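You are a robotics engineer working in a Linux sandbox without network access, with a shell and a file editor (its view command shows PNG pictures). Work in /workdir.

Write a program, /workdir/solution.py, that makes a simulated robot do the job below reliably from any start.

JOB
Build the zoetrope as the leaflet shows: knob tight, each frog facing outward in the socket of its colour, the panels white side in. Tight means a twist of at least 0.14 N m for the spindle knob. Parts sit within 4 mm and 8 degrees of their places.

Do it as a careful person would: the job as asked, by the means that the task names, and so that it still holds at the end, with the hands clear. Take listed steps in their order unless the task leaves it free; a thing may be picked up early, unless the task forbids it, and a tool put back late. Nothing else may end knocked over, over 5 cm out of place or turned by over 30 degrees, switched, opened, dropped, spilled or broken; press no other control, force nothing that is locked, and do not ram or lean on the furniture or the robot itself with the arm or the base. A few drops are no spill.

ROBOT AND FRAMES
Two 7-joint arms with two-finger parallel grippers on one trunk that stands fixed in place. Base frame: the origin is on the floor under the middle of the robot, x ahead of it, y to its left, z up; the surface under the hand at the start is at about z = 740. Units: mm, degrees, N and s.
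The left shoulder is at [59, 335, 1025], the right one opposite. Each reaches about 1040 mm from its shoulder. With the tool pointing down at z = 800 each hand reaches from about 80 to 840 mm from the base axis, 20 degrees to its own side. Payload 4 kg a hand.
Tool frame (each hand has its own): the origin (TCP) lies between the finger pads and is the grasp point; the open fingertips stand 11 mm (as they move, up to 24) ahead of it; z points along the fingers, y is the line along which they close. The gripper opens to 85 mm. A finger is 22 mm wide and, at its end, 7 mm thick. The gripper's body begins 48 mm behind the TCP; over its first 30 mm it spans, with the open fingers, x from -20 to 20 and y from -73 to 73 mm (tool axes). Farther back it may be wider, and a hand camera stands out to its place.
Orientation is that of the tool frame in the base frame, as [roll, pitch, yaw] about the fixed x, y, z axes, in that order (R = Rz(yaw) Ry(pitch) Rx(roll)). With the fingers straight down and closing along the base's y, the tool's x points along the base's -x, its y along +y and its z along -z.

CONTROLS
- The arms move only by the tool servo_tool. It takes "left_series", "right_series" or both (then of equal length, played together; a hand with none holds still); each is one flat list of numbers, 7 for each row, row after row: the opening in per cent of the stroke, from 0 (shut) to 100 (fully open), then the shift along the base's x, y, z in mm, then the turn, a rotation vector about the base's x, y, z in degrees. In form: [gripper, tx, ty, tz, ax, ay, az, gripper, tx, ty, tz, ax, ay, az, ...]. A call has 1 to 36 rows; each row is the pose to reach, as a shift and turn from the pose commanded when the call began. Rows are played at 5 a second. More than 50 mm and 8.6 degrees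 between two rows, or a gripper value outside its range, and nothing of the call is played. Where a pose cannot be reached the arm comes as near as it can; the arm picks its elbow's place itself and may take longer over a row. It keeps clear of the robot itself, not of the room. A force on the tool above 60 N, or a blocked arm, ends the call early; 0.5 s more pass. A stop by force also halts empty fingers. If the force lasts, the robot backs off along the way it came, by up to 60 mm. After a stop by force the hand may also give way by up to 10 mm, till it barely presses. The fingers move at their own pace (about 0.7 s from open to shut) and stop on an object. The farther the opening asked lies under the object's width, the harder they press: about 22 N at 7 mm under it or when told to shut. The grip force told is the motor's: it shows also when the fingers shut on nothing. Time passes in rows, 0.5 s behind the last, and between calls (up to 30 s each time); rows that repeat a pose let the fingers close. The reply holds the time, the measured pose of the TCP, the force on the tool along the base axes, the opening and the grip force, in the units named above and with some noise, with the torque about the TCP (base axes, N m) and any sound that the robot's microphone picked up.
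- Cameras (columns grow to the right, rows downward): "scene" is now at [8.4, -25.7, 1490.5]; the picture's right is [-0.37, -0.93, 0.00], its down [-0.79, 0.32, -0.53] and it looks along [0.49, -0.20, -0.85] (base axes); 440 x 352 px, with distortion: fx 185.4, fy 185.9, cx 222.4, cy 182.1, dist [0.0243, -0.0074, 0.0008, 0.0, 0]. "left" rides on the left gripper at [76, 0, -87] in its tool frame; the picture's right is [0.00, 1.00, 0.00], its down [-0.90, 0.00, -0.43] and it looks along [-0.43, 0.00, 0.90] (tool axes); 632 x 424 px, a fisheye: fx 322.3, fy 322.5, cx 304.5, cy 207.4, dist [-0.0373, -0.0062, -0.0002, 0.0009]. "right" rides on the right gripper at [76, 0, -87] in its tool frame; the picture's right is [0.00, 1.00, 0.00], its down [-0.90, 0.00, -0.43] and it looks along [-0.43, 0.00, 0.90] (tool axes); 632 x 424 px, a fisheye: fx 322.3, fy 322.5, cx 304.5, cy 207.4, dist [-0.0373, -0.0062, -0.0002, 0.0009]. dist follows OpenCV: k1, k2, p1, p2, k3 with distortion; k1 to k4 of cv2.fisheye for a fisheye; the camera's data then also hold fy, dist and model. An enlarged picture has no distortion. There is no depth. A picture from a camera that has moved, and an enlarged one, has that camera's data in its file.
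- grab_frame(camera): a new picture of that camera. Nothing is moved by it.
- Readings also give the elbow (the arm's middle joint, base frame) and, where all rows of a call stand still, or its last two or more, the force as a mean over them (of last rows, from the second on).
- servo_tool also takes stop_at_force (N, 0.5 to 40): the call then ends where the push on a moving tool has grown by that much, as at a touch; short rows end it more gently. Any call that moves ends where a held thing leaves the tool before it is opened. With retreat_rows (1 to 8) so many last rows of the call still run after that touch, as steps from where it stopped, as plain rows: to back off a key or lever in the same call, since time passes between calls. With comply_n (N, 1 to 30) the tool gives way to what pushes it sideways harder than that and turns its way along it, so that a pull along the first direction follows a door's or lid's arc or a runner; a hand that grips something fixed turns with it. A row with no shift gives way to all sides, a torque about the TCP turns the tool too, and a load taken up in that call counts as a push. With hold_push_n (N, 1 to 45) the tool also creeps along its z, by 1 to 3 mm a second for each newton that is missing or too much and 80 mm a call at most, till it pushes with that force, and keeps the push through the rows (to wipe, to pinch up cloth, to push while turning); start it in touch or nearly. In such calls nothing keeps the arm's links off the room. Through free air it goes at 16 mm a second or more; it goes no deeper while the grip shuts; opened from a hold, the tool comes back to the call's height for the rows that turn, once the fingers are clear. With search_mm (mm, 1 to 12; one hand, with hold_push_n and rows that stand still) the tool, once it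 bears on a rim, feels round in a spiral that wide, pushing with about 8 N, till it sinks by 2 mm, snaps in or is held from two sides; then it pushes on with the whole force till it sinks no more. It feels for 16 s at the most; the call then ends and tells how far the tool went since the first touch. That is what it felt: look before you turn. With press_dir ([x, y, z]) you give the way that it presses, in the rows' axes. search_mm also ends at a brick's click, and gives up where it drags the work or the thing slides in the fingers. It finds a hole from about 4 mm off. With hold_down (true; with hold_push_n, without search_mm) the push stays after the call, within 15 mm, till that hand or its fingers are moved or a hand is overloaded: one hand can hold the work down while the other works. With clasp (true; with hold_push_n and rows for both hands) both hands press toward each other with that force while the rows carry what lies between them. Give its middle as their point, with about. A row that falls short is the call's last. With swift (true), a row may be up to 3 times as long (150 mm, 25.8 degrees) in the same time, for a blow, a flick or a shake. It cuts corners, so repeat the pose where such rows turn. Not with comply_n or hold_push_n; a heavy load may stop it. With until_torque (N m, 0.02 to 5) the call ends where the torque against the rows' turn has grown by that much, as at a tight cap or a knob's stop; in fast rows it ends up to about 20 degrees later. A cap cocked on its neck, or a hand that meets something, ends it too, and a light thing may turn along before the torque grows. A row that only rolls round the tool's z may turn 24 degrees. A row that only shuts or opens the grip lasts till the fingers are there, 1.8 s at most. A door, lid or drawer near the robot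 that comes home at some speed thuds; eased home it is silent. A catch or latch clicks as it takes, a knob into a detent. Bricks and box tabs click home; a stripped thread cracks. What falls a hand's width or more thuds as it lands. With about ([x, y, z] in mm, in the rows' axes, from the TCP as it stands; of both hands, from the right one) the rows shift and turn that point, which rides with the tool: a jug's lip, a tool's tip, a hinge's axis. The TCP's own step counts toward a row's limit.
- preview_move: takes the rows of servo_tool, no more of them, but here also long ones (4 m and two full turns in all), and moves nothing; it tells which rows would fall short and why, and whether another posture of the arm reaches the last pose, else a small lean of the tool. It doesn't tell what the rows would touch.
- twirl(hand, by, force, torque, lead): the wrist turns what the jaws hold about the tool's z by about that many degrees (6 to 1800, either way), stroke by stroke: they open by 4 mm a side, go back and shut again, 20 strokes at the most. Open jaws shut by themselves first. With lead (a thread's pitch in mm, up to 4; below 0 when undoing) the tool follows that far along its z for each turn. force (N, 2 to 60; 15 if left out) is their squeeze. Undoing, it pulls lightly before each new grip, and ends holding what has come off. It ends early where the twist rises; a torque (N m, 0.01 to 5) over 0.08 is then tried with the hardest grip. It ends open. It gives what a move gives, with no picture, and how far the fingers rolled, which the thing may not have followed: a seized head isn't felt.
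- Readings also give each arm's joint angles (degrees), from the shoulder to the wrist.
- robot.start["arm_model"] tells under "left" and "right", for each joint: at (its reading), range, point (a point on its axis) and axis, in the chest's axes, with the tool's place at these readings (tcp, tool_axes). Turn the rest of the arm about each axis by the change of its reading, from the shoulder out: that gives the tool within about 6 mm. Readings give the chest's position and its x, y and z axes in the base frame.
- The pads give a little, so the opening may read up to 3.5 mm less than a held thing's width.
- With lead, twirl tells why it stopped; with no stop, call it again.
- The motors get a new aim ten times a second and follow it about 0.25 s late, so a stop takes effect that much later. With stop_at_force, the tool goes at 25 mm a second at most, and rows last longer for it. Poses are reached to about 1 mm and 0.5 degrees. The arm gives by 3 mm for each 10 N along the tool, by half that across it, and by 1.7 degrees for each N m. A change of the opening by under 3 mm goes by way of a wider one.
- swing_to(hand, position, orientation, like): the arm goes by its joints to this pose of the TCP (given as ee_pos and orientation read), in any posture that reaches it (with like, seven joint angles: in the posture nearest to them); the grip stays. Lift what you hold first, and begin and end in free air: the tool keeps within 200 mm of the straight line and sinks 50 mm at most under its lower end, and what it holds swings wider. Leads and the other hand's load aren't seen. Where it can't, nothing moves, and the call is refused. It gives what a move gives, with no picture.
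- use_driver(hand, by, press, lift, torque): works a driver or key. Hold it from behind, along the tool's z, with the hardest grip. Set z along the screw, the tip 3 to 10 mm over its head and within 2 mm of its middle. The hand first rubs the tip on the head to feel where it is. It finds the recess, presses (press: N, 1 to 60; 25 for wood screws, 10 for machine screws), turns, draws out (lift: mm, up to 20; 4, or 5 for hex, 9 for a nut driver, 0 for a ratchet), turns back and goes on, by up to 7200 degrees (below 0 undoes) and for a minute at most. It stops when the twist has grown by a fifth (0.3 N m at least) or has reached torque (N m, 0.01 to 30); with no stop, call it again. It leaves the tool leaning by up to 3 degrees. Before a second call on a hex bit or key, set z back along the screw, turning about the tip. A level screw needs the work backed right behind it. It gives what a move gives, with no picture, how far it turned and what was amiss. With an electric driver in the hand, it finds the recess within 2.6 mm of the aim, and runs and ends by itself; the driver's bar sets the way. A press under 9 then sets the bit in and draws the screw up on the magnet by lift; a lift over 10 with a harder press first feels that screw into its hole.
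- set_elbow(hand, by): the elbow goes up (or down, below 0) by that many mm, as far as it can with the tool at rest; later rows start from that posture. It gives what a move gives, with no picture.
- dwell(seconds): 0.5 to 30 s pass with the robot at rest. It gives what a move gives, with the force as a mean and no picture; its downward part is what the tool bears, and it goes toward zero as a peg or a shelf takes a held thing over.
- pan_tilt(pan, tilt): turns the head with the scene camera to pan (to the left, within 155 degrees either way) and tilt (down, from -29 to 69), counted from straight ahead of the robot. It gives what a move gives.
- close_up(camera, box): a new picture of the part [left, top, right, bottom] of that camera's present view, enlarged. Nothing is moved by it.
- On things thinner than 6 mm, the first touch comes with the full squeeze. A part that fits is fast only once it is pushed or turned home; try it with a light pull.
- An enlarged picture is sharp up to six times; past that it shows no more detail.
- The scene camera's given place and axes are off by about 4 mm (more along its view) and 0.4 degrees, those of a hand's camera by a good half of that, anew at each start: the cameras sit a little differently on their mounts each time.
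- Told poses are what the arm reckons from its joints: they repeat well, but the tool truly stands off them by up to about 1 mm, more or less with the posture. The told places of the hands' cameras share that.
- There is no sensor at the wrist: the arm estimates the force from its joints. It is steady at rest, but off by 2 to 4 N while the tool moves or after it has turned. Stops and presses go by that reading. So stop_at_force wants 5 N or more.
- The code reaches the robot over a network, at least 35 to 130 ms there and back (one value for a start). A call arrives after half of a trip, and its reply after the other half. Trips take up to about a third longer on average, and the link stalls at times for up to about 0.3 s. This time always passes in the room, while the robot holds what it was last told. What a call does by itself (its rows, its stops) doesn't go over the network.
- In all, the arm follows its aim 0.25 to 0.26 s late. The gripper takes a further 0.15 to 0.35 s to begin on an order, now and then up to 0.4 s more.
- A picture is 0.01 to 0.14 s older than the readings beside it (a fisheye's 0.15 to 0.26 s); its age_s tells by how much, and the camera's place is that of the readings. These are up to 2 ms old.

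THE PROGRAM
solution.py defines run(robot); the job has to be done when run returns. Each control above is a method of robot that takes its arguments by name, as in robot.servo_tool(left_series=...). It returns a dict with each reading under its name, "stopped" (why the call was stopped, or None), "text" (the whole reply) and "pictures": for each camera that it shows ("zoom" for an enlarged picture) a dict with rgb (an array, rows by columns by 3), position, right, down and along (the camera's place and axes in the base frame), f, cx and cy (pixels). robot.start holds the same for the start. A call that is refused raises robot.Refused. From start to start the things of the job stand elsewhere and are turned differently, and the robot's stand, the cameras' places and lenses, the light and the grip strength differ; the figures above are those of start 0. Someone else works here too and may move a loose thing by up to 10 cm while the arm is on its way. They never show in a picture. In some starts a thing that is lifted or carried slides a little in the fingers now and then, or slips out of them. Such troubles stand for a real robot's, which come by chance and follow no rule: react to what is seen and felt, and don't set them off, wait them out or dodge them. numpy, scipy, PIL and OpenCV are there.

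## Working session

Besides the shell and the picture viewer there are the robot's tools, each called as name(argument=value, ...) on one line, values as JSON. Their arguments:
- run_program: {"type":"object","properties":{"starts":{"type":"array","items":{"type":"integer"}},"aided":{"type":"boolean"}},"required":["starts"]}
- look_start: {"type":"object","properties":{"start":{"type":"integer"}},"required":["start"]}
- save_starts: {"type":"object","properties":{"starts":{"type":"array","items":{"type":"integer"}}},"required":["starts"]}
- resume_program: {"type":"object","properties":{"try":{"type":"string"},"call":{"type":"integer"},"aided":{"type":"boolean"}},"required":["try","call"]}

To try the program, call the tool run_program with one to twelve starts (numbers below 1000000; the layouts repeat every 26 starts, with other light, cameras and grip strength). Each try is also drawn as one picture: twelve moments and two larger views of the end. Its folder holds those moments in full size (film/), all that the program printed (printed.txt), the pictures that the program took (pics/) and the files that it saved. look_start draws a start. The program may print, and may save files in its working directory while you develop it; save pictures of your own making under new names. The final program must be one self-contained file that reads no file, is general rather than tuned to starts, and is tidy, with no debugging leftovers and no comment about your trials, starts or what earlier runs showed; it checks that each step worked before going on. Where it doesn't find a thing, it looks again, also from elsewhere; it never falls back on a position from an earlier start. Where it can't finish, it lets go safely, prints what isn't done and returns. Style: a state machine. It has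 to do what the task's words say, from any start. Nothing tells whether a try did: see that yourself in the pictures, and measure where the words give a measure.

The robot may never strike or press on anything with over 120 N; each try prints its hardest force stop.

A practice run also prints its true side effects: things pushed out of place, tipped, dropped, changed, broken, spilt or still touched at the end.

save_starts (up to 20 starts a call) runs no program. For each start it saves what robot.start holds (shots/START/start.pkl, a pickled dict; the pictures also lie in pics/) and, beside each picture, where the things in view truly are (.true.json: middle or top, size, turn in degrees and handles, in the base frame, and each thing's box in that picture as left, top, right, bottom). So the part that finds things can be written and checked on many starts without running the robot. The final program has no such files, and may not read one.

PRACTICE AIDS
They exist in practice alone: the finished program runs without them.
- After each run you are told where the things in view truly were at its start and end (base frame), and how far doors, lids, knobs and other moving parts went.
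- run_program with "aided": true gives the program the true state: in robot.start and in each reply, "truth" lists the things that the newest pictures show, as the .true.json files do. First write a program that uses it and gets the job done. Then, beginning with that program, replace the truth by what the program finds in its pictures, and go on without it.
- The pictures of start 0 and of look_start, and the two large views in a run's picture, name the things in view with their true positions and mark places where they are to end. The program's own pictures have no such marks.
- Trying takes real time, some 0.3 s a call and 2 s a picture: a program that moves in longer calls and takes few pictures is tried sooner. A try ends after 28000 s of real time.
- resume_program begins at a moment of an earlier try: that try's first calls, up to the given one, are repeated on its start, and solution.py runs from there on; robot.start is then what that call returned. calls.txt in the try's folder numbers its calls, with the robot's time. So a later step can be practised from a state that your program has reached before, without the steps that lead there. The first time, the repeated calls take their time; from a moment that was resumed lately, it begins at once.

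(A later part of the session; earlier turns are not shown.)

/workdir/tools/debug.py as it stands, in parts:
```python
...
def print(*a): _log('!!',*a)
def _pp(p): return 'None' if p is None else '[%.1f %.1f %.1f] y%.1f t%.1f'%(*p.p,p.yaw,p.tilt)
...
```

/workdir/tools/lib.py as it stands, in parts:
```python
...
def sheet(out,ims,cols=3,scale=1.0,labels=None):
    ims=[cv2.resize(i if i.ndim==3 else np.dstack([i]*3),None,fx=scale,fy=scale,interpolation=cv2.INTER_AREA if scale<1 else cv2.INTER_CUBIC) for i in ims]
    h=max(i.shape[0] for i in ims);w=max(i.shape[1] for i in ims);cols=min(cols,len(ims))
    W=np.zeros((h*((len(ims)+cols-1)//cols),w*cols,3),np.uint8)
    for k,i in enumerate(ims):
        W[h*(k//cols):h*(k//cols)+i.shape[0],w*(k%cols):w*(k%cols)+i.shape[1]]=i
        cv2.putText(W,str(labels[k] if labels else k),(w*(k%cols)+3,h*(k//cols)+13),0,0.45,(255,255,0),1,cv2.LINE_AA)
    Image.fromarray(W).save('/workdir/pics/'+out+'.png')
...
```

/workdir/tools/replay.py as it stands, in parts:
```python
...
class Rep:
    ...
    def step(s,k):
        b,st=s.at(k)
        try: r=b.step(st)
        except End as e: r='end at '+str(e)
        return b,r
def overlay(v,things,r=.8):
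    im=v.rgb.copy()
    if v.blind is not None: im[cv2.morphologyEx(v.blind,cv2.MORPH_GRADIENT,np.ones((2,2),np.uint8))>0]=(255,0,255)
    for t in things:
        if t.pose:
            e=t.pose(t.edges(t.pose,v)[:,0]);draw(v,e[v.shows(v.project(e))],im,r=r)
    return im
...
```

run_program(starts=[138,139,140,141,142,143,144,145,146,147,148,149], aided=true)

```text
start 138: the program ran to its end; ended at 2147 s after 1073 calls; force stops 0; side effects: none; picture: runs/030_start138/film.png
truly, at the start (base frame, mm): zoetrope foot middle [406.0, -210.0, 781.0], turned -66.0 degrees; zoetrope platter middle [495.0, -567.0, 771.0], turned -104.0 degrees; hopping frog middle [552.0, 284.0, 761.0], turned 87.0 degrees; drum panel middle [351.0, 189.0, 801.0], turned -93.0 degrees; hopping frog middle [640.0, -94.0, 767.0], turned -5.0 degrees; drum panel middle [389.0, 187.0, 801.0], turned -93.0 degrees; hopping frog middle [630.0, -192.0, 773.0], turned 58.0 degrees; drum panel middle [427.0, 185.0, 801.0], turned -93.0 degrees; hopping frog middle [310.0, 65.0, 777.0], turned -27.0 degrees; drum panel middle [465.0, 183.0, 801.0], turned -93.0 degrees; hopping frog middle [687.0, 148.0, 779.0], turned 126.0 degrees; drum panel middle [503.0, 181.0, 801.0], turned -93.0 degrees; hopping frog middle [365.0, 35.0, 787.0], turned -50.0 degrees; drum panel middle [541.0, 179.0, 801.0], turned -93.0 degrees; hopping frog middle [478.0, 89.0, 781.0], turned 6.0 degrees; drum panel middle [579.0, 177.0, 801.0], turned -93.0 degrees
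truly, at the end (base frame, mm): zoetrope foot middle [406.0, -210.0, 781.0], turned -66.0 degrees; zoetrope platter middle [406.0, -210.0, 792.0], turned -103.0 degrees; hopping frog middle [341.0, -195.0, 799.0], turned -103.0 degrees; drum panel middle [382.0, -313.0, 828.0], turned -13.0 degrees; hopping frog middle [349.0, -245.0, 805.0], turned -58.0 degrees; drum panel middle [462.0, -299.0, 828.0], turned 32.0 degrees; hopping frog middle [391.0, -275.0, 811.0], turned -13.0 degrees; drum panel middle [429.0, -106.0, 828.0], turned 167.0 degrees; hopping frog middle [441.0, -266.0, 815.0], turned 32.0 degrees; drum panel middle [302.0, -186.0, 828.0], turned -103.0 degrees; hopping frog middle [470.0, -225.0, 817.0], turned 78.0 degrees; drum panel middle [509.0, -233.0, 828.0], turned 77.0 degrees; hopping frog middle [461.0, -175.0, 814.0], turned 122.0 degrees; drum panel middle [495.0, -153.0, 828.0], turned 122.0 degrees; hopping frog middle [420.0, -147.0, 808.0], turned 167.0 degrees; drum panel middle [316.0, -266.0, 828.0], turned -58.0 degrees
18 fitted carr:platter carr:red pick:red pick:red pick:red pick:red pick:red pick:red loca:purple carr:purple carr:blue carr:p3 carr:p1

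start 139: the program ran to its end; ended at 2606 s after 1262 calls; force stops 0; side effects: none; picture: runs/030_start139/film.png
truly, at the start (base frame, mm): zoetrope foot middle [477.0, -93.0, 781.0], turned -38.0 degrees; zoetrope platter middle [484.0, -496.0, 771.0], turned 145.0 degrees; hopping frog middle [709.0, 345.0, 761.0], turned -111.0 degrees; drum panel middle [361.0, 299.0, 801.0], turned -90.0 degrees; hopping frog middle [588.0, 177.0, 778.0], turned 122.0 degrees; drum panel middle [399.0, 299.0, 801.0], turned -90.0 degrees; hopping frog middle [652.0, 30.0, 773.0], turned 101.0 degrees; drum panel middle [437.0, 299.0, 801.0], turned -90.0 degrees; hopping frog middle [330.0, 394.0, 777.0], turned 172.0 degrees; drum panel middle [475.0, 299.0, 801.0], turned -90.0 degrees; hopping frog middle [553.0, 82.0, 790.0], turned 93.0 degrees; drum panel middle [513.0, 299.0, 801.0], turned -90.0 degrees; hopping frog middle [637.0, -23.0, 776.0], turned -85.0 degrees; drum panel middle [551.0, 298.0, 801.0], turned -90.0 degrees; hopping frog middle [533.0, 150.0, 781.0], turned 69.0 degrees; drum panel middle [589.0, 298.0, 801.0], turned -90.0 degrees
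truly, at the end (base frame, mm): zoetrope foot middle [477.0, -94.0, 781.0], turned -38.0 degrees; zoetrope platter middle [477.0, -93.0, 792.0], turned 146.0 degrees; hopping frog middle [514.0, -38.0, 799.0], turned 146.0 degrees; drum panel middle [567.0, -153.0, 828.0], turned 56.0 degrees; hopping frog middle [464.0, -28.0, 805.0], turned -169.0 degrees; drum panel middle [498.0, -197.0, 828.0], turned 12.0 degrees; hopping frog middle [422.0, -57.0, 811.0], turned -123.0 degrees; drum panel middle [686.0, 83.0, 748.0], turned 179.0 degrees; hopping frog middle [412.0, -106.0, 815.0], turned -79.0 degrees; drum panel middle [418.0, -182.0, 828.0], turned -34.0 degrees; hopping frog middle [441.0, -148.0, 817.0], turned -34.0 degrees; drum panel middle [373.0, -114.0, 828.0], turned -79.0 degrees; hopping frog middle [490.0, -157.0, 814.0], turned 12.0 degrees; drum panel middle [389.0, -35.0, 828.0], turned -124.0 degrees; hopping frog middle [531.0, -129.0, 808.0], turned 56.0 degrees; drum panel middle [456.0, 11.0, 828.0], turned -169.0 degrees
17 fitted carr:knob carr:orange carr:pink carr:green carr:p6 carr:p3 pick:p3 drag:p3 pick:p3 pick:p3 pick:p3 pick:p3 loca:p3 loca:p3 loca:p3 loca:p3 loca:p3

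start 140: the program ran to its end; ended at 567 s after 315 calls; force stops 0; side effects: none; picture: runs/030_start140/film.png
truly, at the start (base frame, mm): zoetrope foot middle [441.0, -246.0, 781.0], turned 88.0 degrees; zoetrope platter middle [483.0, -642.0, 771.0], turned 63.0 degrees; hopping frog middle [562.0, -76.0, 761.0], turned -113.0 degrees; drum panel middle [322.0, 160.0, 801.0], turned -90.0 degrees; hopping frog middle [340.0, 248.0, 767.0], turned -58.0 degrees; drum panel middle [360.0, 160.0, 801.0], turned -90.0 degrees; hopping frog middle [504.0, 237.0, 773.0], turned -77.0 degrees; drum panel middle [398.0, 160.0, 801.0], turned -90.0 degrees; hopping frog middle [436.0, -109.0, 777.0], turned -139.0 degrees; drum panel middle [436.0, 160.0, 801.0], turned -90.0 degrees; hopping frog middle [309.0, -202.0, 779.0], turned -179.0 degrees; drum panel middle [474.0, 160.0, 801.0], turned -90.0 degrees; hopping frog middle [329.0, -25.0, 787.0], turned 151.0 degrees; drum panel middle [512.0, 160.0, 801.0], turned -90.0 degrees; hopping frog middle [358.0, 47.0, 781.0], turned 7.0 degrees; drum panel middle [550.0, 160.0, 801.0], turned -90.0 degrees
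truly, at the end (base frame, mm): zoetrope foot middle [441.0, -246.0, 781.0], turned 88.0 degrees; zoetrope platter middle [441.0, -247.0, 792.0], turned 64.0 degrees; hopping frog middle [562.0, -76.0, 761.0], turned -113.0 degrees; drum panel middle [322.0, 160.0, 801.0], turned -90.0 degrees; hopping frog middle [340.0, 248.0, 767.0], turned -58.0 degrees; drum panel middle [360.0, 160.0, 801.0], turned -90.0 degrees; hopping frog middle [504.0, 237.0, 773.0], turned -77.0 degrees; drum panel middle [398.0, 160.0, 801.0], turned -90.0 degrees; hopping frog middle [455.0, -22.0, 788.0], turned -139.0 degrees; drum panel middle [436.0, 160.0, 801.0], turned -90.0 degrees; hopping frog middle [454.0, 37.0, 790.0], turned -179.0 degrees; drum panel middle [474.0, 160.0, 801.0], turned -90.0 degrees; hopping frog middle [329.0, -25.0, 787.0], turned 151.0 degrees; drum panel middle [512.0, 160.0, 801.0], turned -90.0 degrees; hopping frog middle [358.0, 47.0, 781.0], turned 7.0 degrees; drum panel middle [550.0, 160.0, 801.0], turned -90.0 degrees
1 fitted loca:green loca:teal carr:knob make:knob make:knob make:knob make:knob make:knob make:knob make:knob loca:knob make:knob make:knob make:knob

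start 141: the program ran to its end; ended at 2466 s after 1310 calls; force stops 0; side effects: none; picture: runs/030_start141/film.png
truly, at the start (base frame, mm): zoetrope foot middle [500.0, -222.0, 781.0], turned -176.0 degrees; zoetrope platter middle [516.0, -572.0, 771.0], turned -160.0 degrees; hopping frog middle [649.0, -113.0, 761.0], turned 91.0 degrees; drum panel middle [372.0, 210.0, 801.0], turned -90.0 degrees; hopping frog middle [603.0, 86.0, 778.0], turned 127.0 degrees; drum panel middle [410.0, 210.0, 801.0], turned -90.0 degrees; hopping frog middle [323.0, 41.0, 773.0], turned -53.0 degrees; drum panel middle [448.0, 210.0, 801.0], turned -90.0 degrees; hopping frog middle [539.0, -31.0, 777.0], turned -35.0 degrees; drum panel middle [486.0, 210.0, 801.0], turned -90.0 degrees; hopping frog middle [684.0, 241.0, 779.0], turned -118.0 degrees; drum panel middle [524.0, 210.0, 801.0], turned -90.0 degrees; hopping frog middle [358.0, -28.0, 776.0], turned 16.0 degrees; drum panel middle [562.0, 210.0, 801.0], turned -90.0 degrees; hopping frog middle [369.0, -241.0, 770.0], turned 69.0 degrees; drum panel middle [600.0, 210.0, 801.0], turned -90.0 degrees
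truly, at the end (base frame, mm): zoetrope foot middle [500.0, -222.0, 781.0], turned -177.0 degrees; zoetrope platter middle [500.0, -222.0, 792.0], turned -41.0 degrees; hopping frog middle [457.0, -271.0, 799.0], turned -41.0 degrees; drum panel middle [508.0, -328.0, 828.0], turned 4.0 degrees; hopping frog middle [505.0, -288.0, 805.0], turned 4.0 degrees; drum panel middle [431.0, -302.0, 828.0], turned -41.0 degrees; hopping frog middle [550.0, -266.0, 811.0], turned 49.0 degrees; drum panel middle [394.0, -229.0, 828.0], turned -86.0 degrees; hopping frog middle [566.0, -218.0, 815.0], turned 94.0 degrees; drum panel middle [421.0, -152.0, 828.0], turned -131.0 degrees; hopping frog middle [544.0, -172.0, 817.0], turned 139.0 degrees; drum panel middle [570.0, -142.0, 828.0], turned 139.0 degrees; hopping frog middle [496.0, -157.0, 814.0], turned -176.0 degrees; drum panel middle [493.0, -116.0, 828.0], turned -176.0 degrees; hopping frog middle [451.0, -179.0, 808.0], turned -131.0 degrees; drum panel middle [606.0, -214.0, 828.0], turned 94.0 degrees
18 fitted carr:knob carr:pink carr:green loca:blue carr:blue carr:p8 carr:p6 inse:p3 inse:p3 inse:p3 loca:p3

start 142: the program ran to its end; ended at 1932 s after 1009 calls; force stops 0; side effects: none; picture: runs/030_start142/film.png
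truly, at the start (base frame, mm): zoetrope foot middle [585.0, -85.0, 781.0], turned -106.0 degrees; zoetrope platter middle [532.0, -429.0, 771.0], turned 59.0 degrees; drum panel middle [422.0, 310.0, 801.0], turned -90.0 degrees; hopping frog middle [449.0, 403.0, 767.0], turned 60.0 degrees; drum panel middle [460.0, 310.0, 801.0], turned -90.0 degrees; hopping frog middle [431.0, 50.0, 773.0], turned -96.0 degrees; drum panel middle [498.0, 310.0, 801.0], turned -90.0 degrees; hopping frog middle [731.0, 273.0, 777.0], turned -116.0 degrees; drum panel middle [536.0, 310.0, 801.0], turned -90.0 degrees; hopping frog middle [546.0, 80.0, 779.0], turned -174.0 degrees; drum panel middle [574.0, 310.0, 801.0], turned -90.0 degrees; hopping frog middle [560.0, 407.0, 776.0], turned 125.0 degrees; drum panel middle [612.0, 310.0, 801.0], turned -90.0 degrees; hopping frog middle [726.0, 183.0, 770.0], turned 99.0 degrees; drum panel middle [650.0, 310.0, 801.0], turned -90.0 degrees; hopping frog middle [381.0, 220.0, 764.0], turned -161.0 degrees
truly, at the end (base frame, mm): zoetrope foot middle [585.0, -85.0, 781.0], turned -106.0 degrees; zoetrope platter middle [585.0, -85.0, 792.0], turned -53.0 degrees; hopping frog middle [533.0, -125.0, 799.0], turned -53.0 degrees; drum panel middle [577.0, 52.0, 770.0], turned 83.0 degrees; hopping frog middle [576.0, -151.0, 805.0], turned -8.0 degrees; drum panel middle [501.0, -149.0, 828.0], turned -53.0 degrees; hopping frog middle [625.0, -138.0, 811.0], turned 37.0 degrees; drum panel middle [649.0, -170.0, 828.0], turned 37.0 degrees; hopping frog middle [651.0, -95.0, 815.0], turned 82.0 degrees; drum panel middle [480.0, -70.0, 828.0], turned -98.0 degrees; hopping frog middle [638.0, -45.0, 817.0], turned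 127.0 degrees; drum panel middle [671.0, -20.0, 828.0], turned 127.0 degrees; hopping frog middle [594.0, -21.0, 814.0], turned 171.0 degrees; drum panel middle [600.0, 20.0, 828.0], turned 172.0 degrees; hopping frog middle [547.0, -33.0, 808.0], turned -143.0 degrees; drum panel middle [522.0, 0.0, 828.0], turned -143.0 degrees
17 fitted loca:teal carr:pink carr:red carr:green carr:p1 drag:p1 drag:p1 drag:p1 drag:p1 drag:p1 drag:p1 drag:p1 drag:p1 drag:p1 drag:p1 drag:p1 carr:p2

start 143: the program ran to its end; ended at 2620 s after 1398 calls; force stops 0; side effects: none; picture: runs/030_start143/film.png
truly, at the start (base frame, mm): zoetrope foot middle [562.0, -22.0, 781.0], turned -85.0 degrees; zoetrope platter middle [583.0, -345.0, 771.0], turned -90.0 degrees; hopping frog middle [461.0, 160.0, 772.0], turned -179.0 degrees; drum panel middle [422.0, 360.0, 801.0], turned -90.0 degrees; hopping frog middle [722.0, 403.0, 767.0], turned -178.0 degrees; drum panel middle [460.0, 360.0, 801.0], turned -90.0 degrees; hopping frog middle [682.0, -152.0, 773.0], turned 79.0 degrees; drum panel middle [498.0, 360.0, 801.0], turned -90.0 degrees; hopping frog middle [372.0, 424.0, 777.0], turned 107.0 degrees; drum panel middle [536.0, 360.0, 801.0], turned -90.0 degrees; hopping frog middle [430.0, -20.0, 779.0], turned 118.0 degrees; drum panel middle [574.0, 360.0, 801.0], turned -90.0 degrees; hopping frog middle [607.0, 115.0, 776.0], turned -147.0 degrees; drum panel middle [612.0, 360.0, 801.0], turned -90.0 degrees; hopping frog middle [394.0, 81.0, 770.0], turned -106.0 degrees; drum panel middle [650.0, 360.0, 801.0], turned -90.0 degrees
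truly, at the end (base frame, mm): zoetrope foot middle [563.0, -25.0, 781.0], turned -87.0 degrees; zoetrope platter middle [563.0, -25.0, 792.0], turned -178.0 degrees; hopping frog middle [561.0, 41.0, 799.0], turned -178.0 degrees; drum panel middle [489.0, -103.0, 828.0], turned -43.0 degrees; hopping frog middle [515.0, 21.0, 805.0], turned -133.0 degrees; drum panel middle [566.0, -130.0, 828.0], turned 2.0 degrees; hopping frog middle [496.0, -27.0, 811.0], turned -88.0 degrees; drum panel middle [457.0, -27.0, 828.0], turned -88.0 degrees; hopping frog middle [518.0, -73.0, 815.0], turned -43.0 degrees; drum panel middle [669.0, -21.0, 828.0], turned 92.0 degrees; hopping frog middle [565.0, -91.0, 817.0], turned 2.0 degrees; drum panel middle [560.0, 81.0, 828.0], turned -178.0 degrees; hopping frog middle [611.0, -69.0, 814.0], turned 46.0 degrees; drum panel middle [486.0, 48.0, 828.0], turned -133.0 degrees; hopping frog middle [628.0, -23.0, 808.0], turned 92.0 degrees; drum panel middle [636.0, 53.0, 828.0], turned 137.0 degrees
18 fitted carr:knob tigh:knob loca:knob carr:purple carr:green set_:green carr:blue loca:blue carr:p7 take:p7 take:p7 set_:p7 take:p7 take:p7 take:p7 set_:p7 carr:p3

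start 144: the program ran to its end; ended at 2154 s after 1131 calls; force stops 0; side effects: none; picture: runs/030_start144/film.png
truly, at the start (base frame, mm): zoetrope foot middle [544.0, -105.0, 781.0], turned -163.0 degrees; zoetrope platter middle [458.0, -462.0, 771.0], turned 162.0 degrees; hopping frog middle [723.0, 265.0, 761.0], turned -79.0 degrees; drum panel middle [378.0, 322.0, 801.0], turned -91.0 degrees; hopping frog middle [321.0, -25.0, 767.0], turned -37.0 degrees; drum panel middle [416.0, 322.0, 801.0], turned -91.0 degrees; hopping frog middle [726.0, 323.0, 773.0], turned -104.0 degrees; drum panel middle [454.0, 321.0, 801.0], turned -91.0 degrees; hopping frog middle [338.0, 297.0, 777.0], turned -99.0 degrees; drum panel middle [492.0, 321.0, 801.0], turned -91.0 degrees; hopping frog middle [472.0, 241.0, 790.0], turned 123.0 degrees; drum panel middle [530.0, 320.0, 801.0], turned -91.0 degrees; hopping frog middle [636.0, 142.0, 787.0], turned -28.0 degrees; drum panel middle [568.0, 320.0, 801.0], turned -91.0 degrees; hopping frog middle [382.0, -215.0, 770.0], turned 99.0 degrees; drum panel middle [606.0, 319.0, 801.0], turned -91.0 degrees
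truly, at the end (base frame, mm): zoetrope foot middle [544.0, -105.0, 781.0], turned -163.0 degrees; zoetrope platter middle [544.0, -105.0, 792.0], turned 29.0 degrees; hopping frog middle [576.0, -163.0, 799.0], turned 29.0 degrees; drum panel middle [442.0, -75.0, 828.0], turned -106.0 degrees; hopping frog middle [608.0, -123.0, 805.0], turned 74.0 degrees; drum panel middle [451.0, -156.0, 828.0], turned -61.0 degrees; hopping frog middle [603.0, -73.0, 811.0], turned 119.0 degrees; drum panel middle [515.0, -206.0, 828.0], turned -16.0 degrees; hopping frog middle [563.0, -41.0, 815.0], turned 164.0 degrees; drum panel middle [493.0, -12.0, 828.0], turned -151.0 degrees; hopping frog middle [512.0, -47.0, 817.0], turned -152.0 degrees; drum panel middle [574.0, -3.0, 828.0], turned 164.0 degrees; hopping frog middle [481.0, -86.0, 814.0], turned -106.0 degrees; drum panel middle [637.0, -53.0, 828.0], turned 119.0 degrees; hopping frog middle [487.0, -136.0, 808.0], turned -60.0 degrees; drum panel middle [646.0, -134.0, 828.0], turned 74.0 degrees
18 fitted carr:pink carr:purple offe:purple carr:blue carr:p8 offe:p8 offe:p8 loca:p8 carr:p4

start 145: the program ran to its end; ended at 2256 s after 1155 calls; force stops 0; side effects: none; picture: runs/030_start145/film.png
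truly, at the start (base frame, mm): zoetrope foot middle [591.0, -201.0, 781.0], turned -54.0 degrees; zoetrope platter middle [534.0, -654.0, 771.0], turned -99.0 degrees; hopping frog middle [774.0, 84.0, 761.0], turned -147.0 degrees; drum panel middle [422.0, 160.0, 801.0], turned -90.0 degrees; hopping frog middle [717.0, 56.0, 767.0], turned -135.0 degrees; drum panel middle [460.0, 160.0, 801.0], turned -90.0 degrees; hopping frog middle [508.0, 88.0, 784.0], turned 124.0 degrees; drum panel middle [498.0, 160.0, 801.0], turned -90.0 degrees; hopping frog middle [428.0, -176.0, 777.0], turned -64.0 degrees; drum panel middle [536.0, 160.0, 801.0], turned -90.0 degrees; hopping frog middle [405.0, -308.0, 779.0], turned 32.0 degrees; drum panel middle [574.0, 160.0, 801.0], turned -90.0 degrees; hopping frog middle [487.0, 256.0, 776.0], turned -168.0 degrees; drum panel middle [612.0, 160.0, 801.0], turned -90.0 degrees; hopping frog middle [392.0, -54.0, 770.0], turned 144.0 degrees; drum panel middle [650.0, 160.0, 801.0], turned -90.0 degrees
truly, at the end (base frame, mm): zoetrope foot middle [591.0, -201.0, 781.0], turned -54.0 degrees; zoetrope platter middle [591.0, -201.0, 792.0], turned 170.0 degrees; hopping frog middle [603.0, -136.0, 799.0], turned 170.0 degrees; drum panel middle [572.0, -305.0, 828.0], turned -10.0 degrees; hopping frog middle [553.0, -146.0, 805.0], turned -144.0 degrees; drum panel middle [531.0, -114.0, 828.0], turned -145.0 degrees; hopping frog middle [526.0, -189.0, 811.0], turned -101.0 degrees; drum panel middle [610.0, -97.0, 828.0], turned 170.0 degrees; hopping frog middle [537.0, -239.0, 815.0], turned -55.0 degrees; drum panel middle [679.0, -141.0, 828.0], turned 125.0 degrees; hopping frog middle [579.0, -266.0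, 817.0], turned -10.0 degrees; drum panel middle [504.0, -261.0, 828.0], turned -55.0 degrees; hopping frog middle [628.0, -255.0, 814.0], turned 34.0 degrees; drum panel middle [487.0, -182.0, 828.0], turned -101.0 degrees; hopping frog middle [655.0, -213.0, 808.0], turned 79.0 degrees; drum panel middle [696.0, -220.0, 828.0], turned 80.0 degrees
18 fitted carr:knob loca:knob loca:knob carr:purple carr:blue carr:teal carr:p8 carr:p6

start 146: the program ran to its end; ended at 2134 s after 1141 calls; force stops 0; side effects: none; picture: runs/030_start146/film.png
truly, at the start (base frame, mm): zoetrope foot middle [331.0, -235.0, 781.0], turned -165.0 degrees; zoetrope platter middle [357.0, -657.0, 771.0], turned -68.0 degrees; hopping frog middle [461.0, 256.0, 761.0], turned 75.0 degrees; drum panel middle [272.0, 160.0, 801.0], turned -90.0 degrees; hopping frog middle [312.0, -80.0, 767.0], turned 161.0 degrees; drum panel middle [310.0, 160.0, 801.0], turned -90.0 degrees; hopping frog middle [580.0, 209.0, 773.0], turned 32.0 degrees; drum panel middle [348.0, 160.0, 801.0], turned -90.0 degrees; hopping frog middle [256.0, 40.0, 788.0], turned -15.0 degrees; drum panel middle [386.0, 160.0, 801.0], turned -90.0 degrees; hopping frog middle [579.0, 75.0, 779.0], turned 128.0 degrees; drum panel middle [424.0, 160.0, 801.0], turned -90.0 degrees; hopping frog middle [494.0, 38.0, 787.0], turned 61.0 degrees; drum panel middle [462.0, 160.0, 801.0], turned -90.0 degrees; hopping frog middle [511.0, -122.0, 770.0], turned 157.0 degrees; drum panel middle [500.0, 160.0, 801.0], turned -90.0 degrees
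truly, at the end (base frame, mm): zoetrope foot middle [331.0, -235.0, 781.0], turned -165.0 degrees; zoetrope platter middle [331.0, -235.0, 792.0], turned -65.0 degrees; hopping frog middle [271.0, -263.0, 799.0], turned -65.0 degrees; drum panel middle [295.0, -336.0, 828.0], turned -20.0 degrees; hopping frog middle [308.0, -298.0, 805.0], turned -19.0 degrees; drum panel middle [376.0, -331.0, 828.0], turned 25.0 degrees; hopping frog middle [359.0, -296.0, 811.0], turned 25.0 degrees; drum panel middle [427.0, -190.0, 828.0], turned 115.0 degrees; hopping frog middle [393.0, -258.0, 815.0], turned 70.0 degrees; drum panel middle [431.0, -271.0, 828.0], turned 70.0 degrees; hopping frog middle [391.0, -207.0, 817.0], turned 115.0 degrees; drum panel middle [235.0, -280.0, 828.0], turned -65.0 degrees; hopping frog middle [354.0, -174.0, 814.0], turned 160.0 degrees; drum panel middle [368.0, -135.0, 828.0], turned 160.0 degrees; hopping frog middle [304.0, -176.0, 808.0], turned -155.0 degrees; drum panel middle [287.0, -139.0, 828.0], turned -155.0 degrees
18 fitted carr:platter loca:platter pick:knob loca:knob carr:orange carr:blue carr:teal carr:p6 carr:p4

start 147: the program ran to its end; ended at 3216 s after 1614 calls; force stops 0; side effects: zoe frog yellow on the floor; picture: runs/030_start147/film.png
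truly, at the start (base frame, mm): zoetrope foot middle [367.0, -98.0, 781.0], turned -178.0 degrees; zoetrope platter middle [434.0, -348.0, 771.0], turned 176.0 degrees; hopping frog middle [626.0, 186.0, 761.0], turned -40.0 degrees; drum panel middle [322.0, 310.0, 801.0], turned -90.0 degrees; hopping frog middle [465.0, 181.0, 778.0], turned 176.0 degrees; drum panel middle [360.0, 310.0, 801.0], turned -90.0 degrees; hopping frog middle [319.0, 217.0, 784.0], turned 42.0 degrees; drum panel middle [398.0, 310.0, 801.0], turned -90.0 degrees; hopping frog middle [532.0, 73.0, 777.0], turned -78.0 degrees; drum panel middle [436.0, 310.0, 801.0], turned -90.0 degrees; hopping frog middle [274.0, 122.0, 779.0], turned 120.0 degrees; drum panel middle [474.0, 310.0, 801.0], turned -90.0 degrees; hopping frog middle [654.0, 339.0, 776.0], turned 111.0 degrees; drum panel middle [512.0, 310.0, 801.0], turned -90.0 degrees; hopping frog middle [448.0, 56.0, 770.0], turned 51.0 degrees; drum panel middle [550.0, 310.0, 801.0], turned -90.0 degrees
truly, at the end (base frame, mm): zoetrope foot middle [367.0, -98.0, 781.0], turned -178.0 degrees; zoetrope platter middle [366.0, -99.0, 792.0], turned -180.0 degrees; hopping frog middle [366.0, -33.0, 799.0], turned -180.0 degrees; drum panel middle [111.0, 169.0, 84.0], turned 71.0 degrees; hopping frog middle [319.0, -52.0, 805.0], turned -135.0 degrees; drum panel middle [441.0, -23.0, 828.0], turned 135.0 degrees; hopping frog middle [182.0, -199.0, 14.0], turned -7.0 degrees; drum panel middle [472.0, -98.0, 828.0], turned 90.0 degrees; hopping frog middle [320.0, -146.0, 815.0], turned -45.0 degrees; drum panel middle [442.0, -173.0, 828.0], turned 45.0 degrees; hopping frog middle [367.0, -165.0, 817.0], turned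 1.0 degrees; drum panel middle [367.0, -205.0, 828.0], turned 0.0 degrees; hopping frog middle [413.0, -145.0, 814.0], turned 45.0 degrees; drum panel middle [292.0, -174.0, 828.0], turned -45.0 degrees; hopping frog middle [431.0, -98.0, 808.0], turned 90.0 degrees; drum panel middle [291.0, -24.0, 828.0], turned -135.0 degrees
16 fitted carr:knob carr:teal loca:yellow carr:yellow sear:yellow sear:yellow loca:blue carr:blue sear:yellow sear:yellow carr:p6 take:p6 carr:p1 loca:p1 loca:p1 loca:p1 loca:p1 TIMEOUT

start 148: the program ran to its end; ended at 2275 s after 1119 calls; force stops 0; side effects: none; picture: runs/030_start148/film.png
truly, at the start (base frame, mm): zoetrope foot middle [500.0, -118.0, 781.0], turned -13.0 degrees; zoetrope platter middle [432.0, -441.0, 771.0], turned -155.0 degrees; hopping frog middle [328.0, -4.0, 761.0], turned -26.0 degrees; drum panel middle [370.0, 317.0, 801.0], turned -90.0 degrees; hopping frog middle [613.0, 26.0, 767.0], turned 74.0 degrees; drum panel middle [408.0, 317.0, 801.0], turned -90.0 degrees; hopping frog middle [671.0, 184.0, 773.0], turned -65.0 degrees; drum panel middle [446.0, 317.0, 801.0], turned -90.0 degrees; hopping frog middle [338.0, 116.0, 777.0], turned 54.0 degrees; drum panel middle [484.0, 317.0, 801.0], turned -90.0 degrees; hopping frog middle [349.0, 392.0, 779.0], turned 142.0 degrees; drum panel middle [522.0, 317.0, 801.0], turned -90.0 degrees; hopping frog middle [549.0, -7.0, 761.0], turned 73.0 degrees; drum panel middle [560.0, 317.0, 801.0], turned -90.0 degrees; hopping frog middle [646.0, -65.0, 770.0], turned -56.0 degrees; drum panel middle [598.0, 317.0, 801.0], turned -90.0 degrees
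truly, at the end (base frame, mm): zoetrope foot middle [530.0, -157.0, 781.0], turned -13.0 degrees; zoetrope platter middle [529.0, -157.0, 792.0], turned 69.0 degrees; hopping frog middle [591.0, -180.0, 799.0], turned 69.0 degrees; drum panel middle [492.0, -256.0, 828.0], turned -21.0 degrees; hopping frog middle [590.0, -130.0, 805.0], turned 114.0 degrees; drum panel middle [573.0, -255.0, 828.0], turned 24.0 degrees; hopping frog middle [553.0, -95.0, 811.0], turned 159.0 degrees; drum panel middle [567.0, -58.0, 828.0], turned 159.0 degrees; hopping frog middle [502.0, -97.0, 815.0], turned -156.0 degrees; drum panel middle [626.0, -113.0, 828.0], turned 114.0 degrees; hopping frog middle [468.0, -134.0, 817.0], turned -111.0 degrees; drum panel middle [486.0, -60.0, 828.0], turned -156.0 degrees; hopping frog middle [470.0, -184.0, 814.0], turned -66.0 degrees; drum panel middle [430.0, -120.0, 828.0], turned -111.0 degrees; hopping frog middle [506.0, -218.0, 808.0], turned -20.0 degrees; drum panel middle [629.0, -195.0, 828.0], turned 69.0 degrees
18 fitted loca:purple carr:purple carr:yellow loca:yellow carr:blue carr:p7 carr:p4

start 149: the program ran to its end; ended at 2341 s after 1204 calls; force stops 0; side effects: none; picture: runs/030_start149/film.png
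truly, at the start (base frame, mm): zoetrope foot middle [470.0, -88.0, 781.0], turned 180.0 degrees; zoetrope platter middle [461.0, -513.0, 771.0], turned -92.0 degrees; hopping frog middle [358.0, 57.0, 761.0], turned -93.0 degrees; drum panel middle [305.0, 325.0, 801.0], turned -88.0 degrees; hopping frog middle [290.0, 224.0, 778.0], turned 17.0 degrees; drum panel middle [343.0, 326.0, 801.0], turned -88.0 degrees; hopping frog middle [467.0, 402.0, 773.0], turned -84.0 degrees; drum panel middle [381.0, 327.0, 801.0], turned -88.0 degrees; hopping frog middle [454.0, 54.0, 777.0], turned -114.0 degrees; drum panel middle [419.0, 329.0, 801.0], turned -88.0 degrees; hopping frog middle [298.0, -155.0, 779.0], turned -75.0 degrees; drum panel middle [457.0, 330.0, 801.0], turned -88.0 degrees; hopping frog middle [503.0, 114.0, 787.0], turned -31.0 degrees; drum panel middle [495.0, 332.0, 801.0], turned -88.0 degrees; hopping frog middle [302.0, 47.0, 770.0], turned 167.0 degrees; drum panel middle [533.0, 333.0, 801.0], turned -88.0 degrees
truly, at the end (base frame, mm): zoetrope foot middle [471.0, -88.0, 781.0], turned 179.0 degrees; zoetrope platter middle [470.0, -88.0, 792.0], turned -79.0 degrees; hopping frog middle [406.0, -100.0, 799.0], turned -79.0 degrees; drum panel middle [559.0, -146.0, 830.0], turned 56.0 degrees; hopping frog middle [433.0, -143.0, 805.0], turned -34.0 degrees; drum panel middle [490.0, -192.0, 828.0], turned 11.0 degrees; hopping frog middle [483.0, -153.0, 811.0], turned 11.0 degrees; drum panel middle [574.0, -68.0, 828.0], turned 101.0 degrees; hopping frog middle [525.0, -125.0, 815.0], turned 56.0 degrees; drum panel middle [383.0, -28.0, 828.0], turned -124.0 degrees; hopping frog middle [535.0, -75.0, 817.0], turned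 101.0 degrees; drum panel middle [366.0, -108.0, 828.0], turned -79.0 degrees; hopping frog middle [507.0, -34.0, 814.0], turned 146.0 degrees; drum panel middle [411.0, -175.0, 828.0], turned -34.0 degrees; hopping frog middle [458.0, -24.0, 808.0], turned -169.0 degrees; drum panel middle [450.0, 16.0, 828.0], turned -169.0 degrees
18 fitted carr:red carr:pink carr:green loca:teal carr:p8 offe:p8 offe:p8 loca:p8 carr:p2 pick:p2 inse:p1
```

```bash
cd /workdir; grep -n -E '!!' runs/030_start140/trace.txt | cut -c1-200 | head -8; grep -E '^== ' runs/030_start140/trace.txt | sed -n 25,45p | cut -c1-150; echo; grep -E '!!|== .* PLAN panel 1' runs/030_start142/trace.txt | cut -c1-200 | head -20; echo;  grep -E '!!|== .* (PLAN|DRAG|PICK) panel 3' runs/030_start139/trace.txt | cut -c1-200 | tail -42
```

```text
71:!! locate: the green frog is not where it was
105:!! locate: the teal frog is not where it was
198:!! test drop knob [447.9 -355.2 879.7] y-112.6 t179.9
199:!! carry: dropped
273:!! make_room: there is no way to take the knob
287:!! make_room: there is no way to take the knob
301:!! make_room: there is no way to take the knob
315:!! make_room: there is no way to take the knob
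== 24 LOCATE platter right t208.4 w379 [477.4 -639.7 751.0] y-27.0 t0.0 m0.00 
== 25 PLAN platter right t220.3 w409 [483.5 -642.6 751.4] y-26.9 t0.2 m0.74 
== 26 PICK platter right t220.3 w409 [483.5 -642.6 751.4] y-26.9 t0.2 m0.74 c0.5 stNone spin0.0
== 27 CARRY platter right t245.6 w424 [483.7 -643.0 751.0] y-27.0 t0.3 m0.74 
== 28 INSERT platter right t260.4 w449 [441.2 -246.6 836.6] y-26.5 t0.3 m0.74 c0.0 stNone spin0.0
== 29 RELEASE platter right t268.3 w455 [440.6 -247.5 771.6] y-26.6 t0.3 m0.74 
== 30 CHOOSE platter right t272.6 w459 [441.1 -246.9 771.9] y-26.5 t0.0 m0.74 
== 31 LOCATE knob right t272.6 w459 [451.5 -442.0 750.6] y-0.0 t0.0 m0.69 
== 32 PLAN knob right t277.2 w466 [452.9 -442.2 750.6] y-0.0 t0.0 m0.77 
== 33 PICK knob right t277.2 w466 [452.9 -442.2 750.6] y-0.0 t0.0 m0.77 c3.4 stNone spin0.0
== 34 CARRY knob right t298.2 w480 [452.9 -440.9 750.6] y0.1 t0.0 m0.77 
== 35 RECOVER knob right t302.8 w484 [452.9 -440.9 750.6] y0.1 t0.0 m0.77 
== 36 SEARCH knob right t304.8 w485 None m0.00 
== 37 CHOOSE knob right t381.6 w575 [526.4 -307.7 754.8] y88.7 t94.3 m0.51 
== 38 LOCATE knob right t381.6 w583 [526.4 -307.7 754.8] y88.7 t94.3 m0.51 
== 39 PLAN knob right t391.5 w596 [535.2 -315.6 744.4] y160.9 t52.2 m0.66 
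== 40 MAKE_ROOM knob right t391.5 w602 [535.2 -315.6 744.4] y160.9 t52.2 m0.66 
== 41 RECOVER knob right t391.5 w602 [535.2 -315.6 744.4] y160.9 t52.2 m0.66 
== 42 CHOOSE knob right t401.6 w607 [535.2 -315.6 744.4] y160.9 t52.2 m0.66 
== 43 LOCATE knob right t401.6 w626 [535.2 -315.6 744.4] y160.9 t52.2 m0.66 
== 44 PLAN knob right t410.4 w643 [535.9 -316.7 744.6] y173.3 t54.0 m0.70 

!! locate: the teal frog is not where it was
!! test drop pink frog [600.4 -145.5 897.0] y104.1 t180.0
!! carry: dropped
!! test drop red frog [585.8 -50.2 910.6] y-17.5 t179.5
!! carry: dropped
!! test drop green frog [634.4 11.9 915.2] y-108.8 t179.9
!! carry: dropped
== 152 PLAN panel 1 right t1365.8 w1897 [422.5 310.0 751.1] y0.2 t0.2 m0.99 
!! test drop panel 1 [512.0 68.3 998.1] y-41.7 t172.3
!! carry: dropped
== 159 PLAN panel 1 left t1425.7 w2003 [527.4 29.2 776.0] y101.6 t90.0 m0.65 
!! drag: there is no way to take the panel 1
== 164 PLAN panel 1 left t1441.2 w2029 [526.8 29.5 776.0] y101.5 t90.0 m0.76 
!! drag: there is no way to take the panel 1
== 169 PLAN panel 1 left t1455.8 w2075 [527.5 29.6 775.9] y101.9 t89.6 m0.77 
!! drag: there is no way to take the panel 1
== 174 PLAN panel 1 left t1473.0 w2117 [526.7 29.8 776.7] y101.3 t90.4 m0.82 
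!! drag: there is no way to take the panel 1
== 179 PLAN panel 1 left t1489.3 w2150 [527.2 29.4 776.0] y101.9 t89.7 m0.83 
!! drag: there is no way to take the panel 1

!! test drop knob [461.9 -160.8 879.7] y-40.0 t179.8
!! carry: dropped
!! test drop orange frog [463.8 -29.5 887.2] y101.3 t179.8
!! carry: dropped
!! test drop pink frog [567.3 -52.0 892.6] y80.2 t167.3
!! carry: dropped
!! test drop green frog [468.1 -13.7 913.1] y-120.1 t168.1
!! carry: dropped
!! test drop panel 6 [401.2 25.8 954.6] y62.1 t179.7
!! carry: dropped
== 163 PLAN panel 3 left t1733.3 w2336 [435.5 298.5 751.2] y0.0 t0.7 m0.80 
== 164 PICK panel 3 left t1733.3 w2336 [435.5 298.5 751.2] y0.0 t0.7 m0.80 c4.3 st7 spin0.0
!! test drop panel 3 [647.8 14.2 957.1] y57.7 t173.6
!! carry: dropped
== 174 PLAN panel 3 right t1824.8 w2507 [682.5 32.1 764.7] y178.7 t90.7 m0.79 
== 175 PICK panel 3 right t1824.8 w2508 [682.5 32.1 764.7] y178.7 t90.7 m0.79 c47.6 stNone spin0.0
!! pick: the fingers shut to 68 mm, which is not the panel 3
== 181 PLAN panel 3 right t1864.6 w2581 [685.1 32.7 761.6] y-179.0 t90.1 m0.88 
== 182 DRAG panel 3 right t1864.6 w2581 [685.1 32.7 761.6] y-179.0 t90.1 m0.88 
!! drag: there is no way to take the panel 3
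== 202 PLAN panel 3 right t1990.2 w2830 [685.1 32.8 762.5] y-179.6 t90.5 m0.90 
== 203 PICK panel 3 right t1990.2 w2831 [685.1 32.8 762.5] y-179.6 t90.5 m0.90 c48.8 stNone spin0.0
!! pick: the fingers shut to 68 mm, which is not the panel 3
== 209 PLAN panel 3 right t2035.6 w2906 [685.7 33.9 762.2] y179.8 t90.9 m0.88 
== 210 PICK panel 3 right t2035.6 w2907 [685.7 33.9 762.2] y179.8 t90.9 m0.88 c47.8 stNone spin0.0
!! pick: the fingers shut to 68 mm, which is not the panel 3
== 216 PLAN panel 3 right t2087.6 w2986 [686.5 32.6 758.6] y-179.4 t90.2 m0.81 
== 217 PICK panel 3 right t2087.6 w2987 [686.5 32.6 758.6] y-179.4 t90.2 m0.81 c48.2 stNone spin0.0
!! pick: the fingers shut to 68 mm, which is not the panel 3
== 225 PLAN panel 3 right t2151.1 w3078 [686.6 31.6 756.4] y179.8 t90.1 m0.85 
== 226 PICK panel 3 right t2151.1 w3079 [686.6 31.6 756.4] y179.8 t90.1 m0.85 c51.4 stNone spin0.0
!! pick: the fingers shut to 69 mm, which is not the panel 3
!! locate: the panel 3 is not where it was
!! locate: the panel 3 is not where it was
!! locate: the panel 3 is not where it was
!! locate: the panel 3 is not where it was
!! locate: the panel 3 is not where it was
!! Not done: panel 3.
```

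```bash
cd /workdir/tools; cat > /tmp/e.py <<'E'
from replay import *; import lib; from lib import _pp,_U; lib._log=lambda *a:None
ims=[];lb=[]
for s,ks in ((140,[43]),(142,[163]),(139,[173,180])):
    R=Rep(30,s)
    for k in ks:
        b,r=R.step(k);print(s,k,R.snaps[k][0],r,_pp(b.part.pose))
        for v in (R.views[0],R.views[1]): ims.append(overlay(v,[b.part]));lb.append('%d %d'%(s,k))
sheet('a',ims,4,.7,lb)
E
PYTHONPATH=$PYTHONPATH:. python3 /tmp/e.py; sed -n '/^== 175 /,/^== 181 /p' ../runs/030_start139/trace.txt | cut -c1-230
```

```text
140 43 LOCATE State.PLAN [535.9 -316.7 744.6] y173.3 t54.0
142 163 LOCATE State.PLAN [526.8 29.5 776.0] y101.5 t90.0
139 173 LOCATE State.PLAN [682.5 32.1 764.7] y178.7 t90.7
139 180 LOCATE State.PLAN [685.1 32.7 761.6] y-179.0 t90.1
== 175 PICK panel 3 right t1824.8 w2508 [682.5 32.1 764.7] y178.7 t90.7 m0.79 c47.6 stNone spin0.0
  #974 t1837.2 servo r [644.8,53.3,818.5] [144.8,0.7,90.1] F[0.6,0.8,2.9] T-0.36 w85.0 q[22,59,-40,80,85,54,-8]  
  #975 t1838.6 servo r [644.9,53.3,818.8] [144.8,0.7,90.1] F[0.4,0.9,2.6] T-0.33 w85.0 q[22,59,-40,80,85,54,-8]  
  #976 pic right
    refit m0.69 d[-0.5  2.6  0.1] r[ 0.1  0.3 -0.7] tip [-0.5  3.7  0.6]
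  #977 t1840.3 servo r [657.0,51.4,805.2] [144.7,0.2,90.0] F[0.3,0.5,2.2] T-0.31 w85.0 q[22,60,-39,78,86,52,-8]  
  #978 t1842.5 servo r [673.7,51.2,780.5] [145.1,0.3,90.4] F[-0.2,0.0,1.2] T0.2 w85.0 q[22,64,-38,75,87,50,-6] {'stop_at_force': 8} 
  #979 t1845.0 servo r [681.9,53.2,775.6] [145.1,0.0,90.5] F[-0.2,0.6,0.1] T-0.03 w85.4 q[22,65,-38,74,86,50,-5] {'stop_at_force': 8} {'stopped': 'stopped in row 8 (right hand): the force on the tool changed by as much as was aske
  #980 t1846.0 servo r [679.9,53.2,777.0] [145.1,0.1,90.5] F[-0.2,0.7,-1.5] T-0.1 w85.0 q[22,64,-38,74,86,50,-5]  
  #981 t1847.8 servo r [680.3,53.5,779.7] [145.0,0.0,90.5] F[0.4,-0.5,1.1] T-0.03 w68.2 q[22,64,-38,74,86,50,-5]  
!! pick: the fingers shut to 68 mm, which is not the panel 3
== 176 RECOVER panel 3 right t1847.8 w2536 [686.2 31.6 764.1] y179.9 t90.3 m0.79 
  #982 t1849.6 servo r [651.6,53.0,818.8] [145.0,0.1,90.5] F[0.3,0.1,-2.1] T-0.17 w68.2 q[22,59,-39,79,84,52,-6]  
== 177 CHOOSE panel 3 right t1849.6 w2539 [686.2 31.6 764.1] y179.9 t90.3 m0.79 
== 178 INSPECT  right t1849.6 w2539  
  #984 t1853.1 servo r [520.5,-170.1,994.0] [179.9,0.1,90.5] F[1.4,-0.2,-2.6] T-0.09 w68.2 q[-15,42,-67,80,39,82,39]  
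  #985 pic right
  #986 t1854.6 servo r [436.0,-171.1,994.1] [-179.9,0.1,90.4] F[0.4,-0.2,-2.7] T-0.03 w68.2 q[-22,34,-73,95,33,76,34]  
  #987 pic right
    refit m0.80 d[0.5 0.1 0.2] r[ 0. -0. -0.] tip [0.5 0.1 0.2]
    refit m0.96 d[ 0.1  0.1 -0.4] r[-0.3  0.6  0.3] tip [ 0.4  0.3 -0.4]
    refit m0.96 d[-0.4  0.  -1.8] r[-0.1  0.4  0.1] tip [-0.2  0.1 -1.8]
    refit m0.99 d[-0.7 -0.1 -1.8] r[ 0.5 -0.5 -0.9] tip [-1.1 -0.5 -1.8]
    refit m0.97 d[-0.1 -0.2 -0.5] r[ 0.6  0.2 -0.6] tip [ 0.1 -0.8 -0.5]
    refit m0.95 d[ 0.1 -0.3 -0.6] r[0.2 0.9 1. ] tip [ 1.1 -0.5 -0.6]
    refit m1.03 d[ 0.4 -0.1 -0.9] r[ 0.3  0.8 -0.8] tip [ 1.2 -0.4 -0.9]
    refit m0.98 d[ 0.5  0.  -1.2] r[-0.1  1.4  0.5] tip [ 1.6  0.2 -1.2]
    refit m0.98 d[ 0.5  0.  -1.3] r[ 0.9  0.6 -0.7] tip [ 0.8 -0.5 -1.3]
    refit m0.72 d[-2.1  0.1 -1.9] r[0.4 0.8 0.2] tip [-0.9 -0.6 -2. ]
    refit m0.76 d[ 1.   0.4 -1.1] r[-0.4 -0.1 -0.3] tip [ 0.7  1.  -1.1]
    refit m0.72 d[ 0.6 -0.1 -1. ] r[-0.6 -0.8 -0.2] tip [-0.7  0.8 -1. ]
    refit m0.78 d[-0.1 -0.5  0. ] r[ 0.2 -0.3 -1.9] tip [-0.6 -0.8  0. ]
    refit m0.79 d[ 0.2 -0.2 -0.5] r[ 0.2 -1.  -0. ] tip [-1.5 -0.5 -0.6]
== 179 CHOOSE  right t1854.6 w2555  
== 180 LOCATE panel 3 right t1854.6 w2555 [686.2 31.6 764.1] y179.9 t90.3 m0.79 
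  #989 t1863.1 servo r [640.7,7.1,912.7] [179.7,-0.2,30.5] F[-0.6,-0.5,-2.1] T0.04 w68.2 q[19,62,-42,35,36,89,-12]  
  #990 pic right
  #991 t1864.6 servo r [599.7,79.8,912.7] [-179.9,0.1,30.4] F[0.5,0.6,-1.5] T-0.07 w68.2 q[28,64,-40,31,35,91,-17]  
  #992 pic right
== 181 PLAN panel 3 right t1864.6 w2581 [685.1 32.7 761.6] y-179.0 t90.1 m0.88 
```

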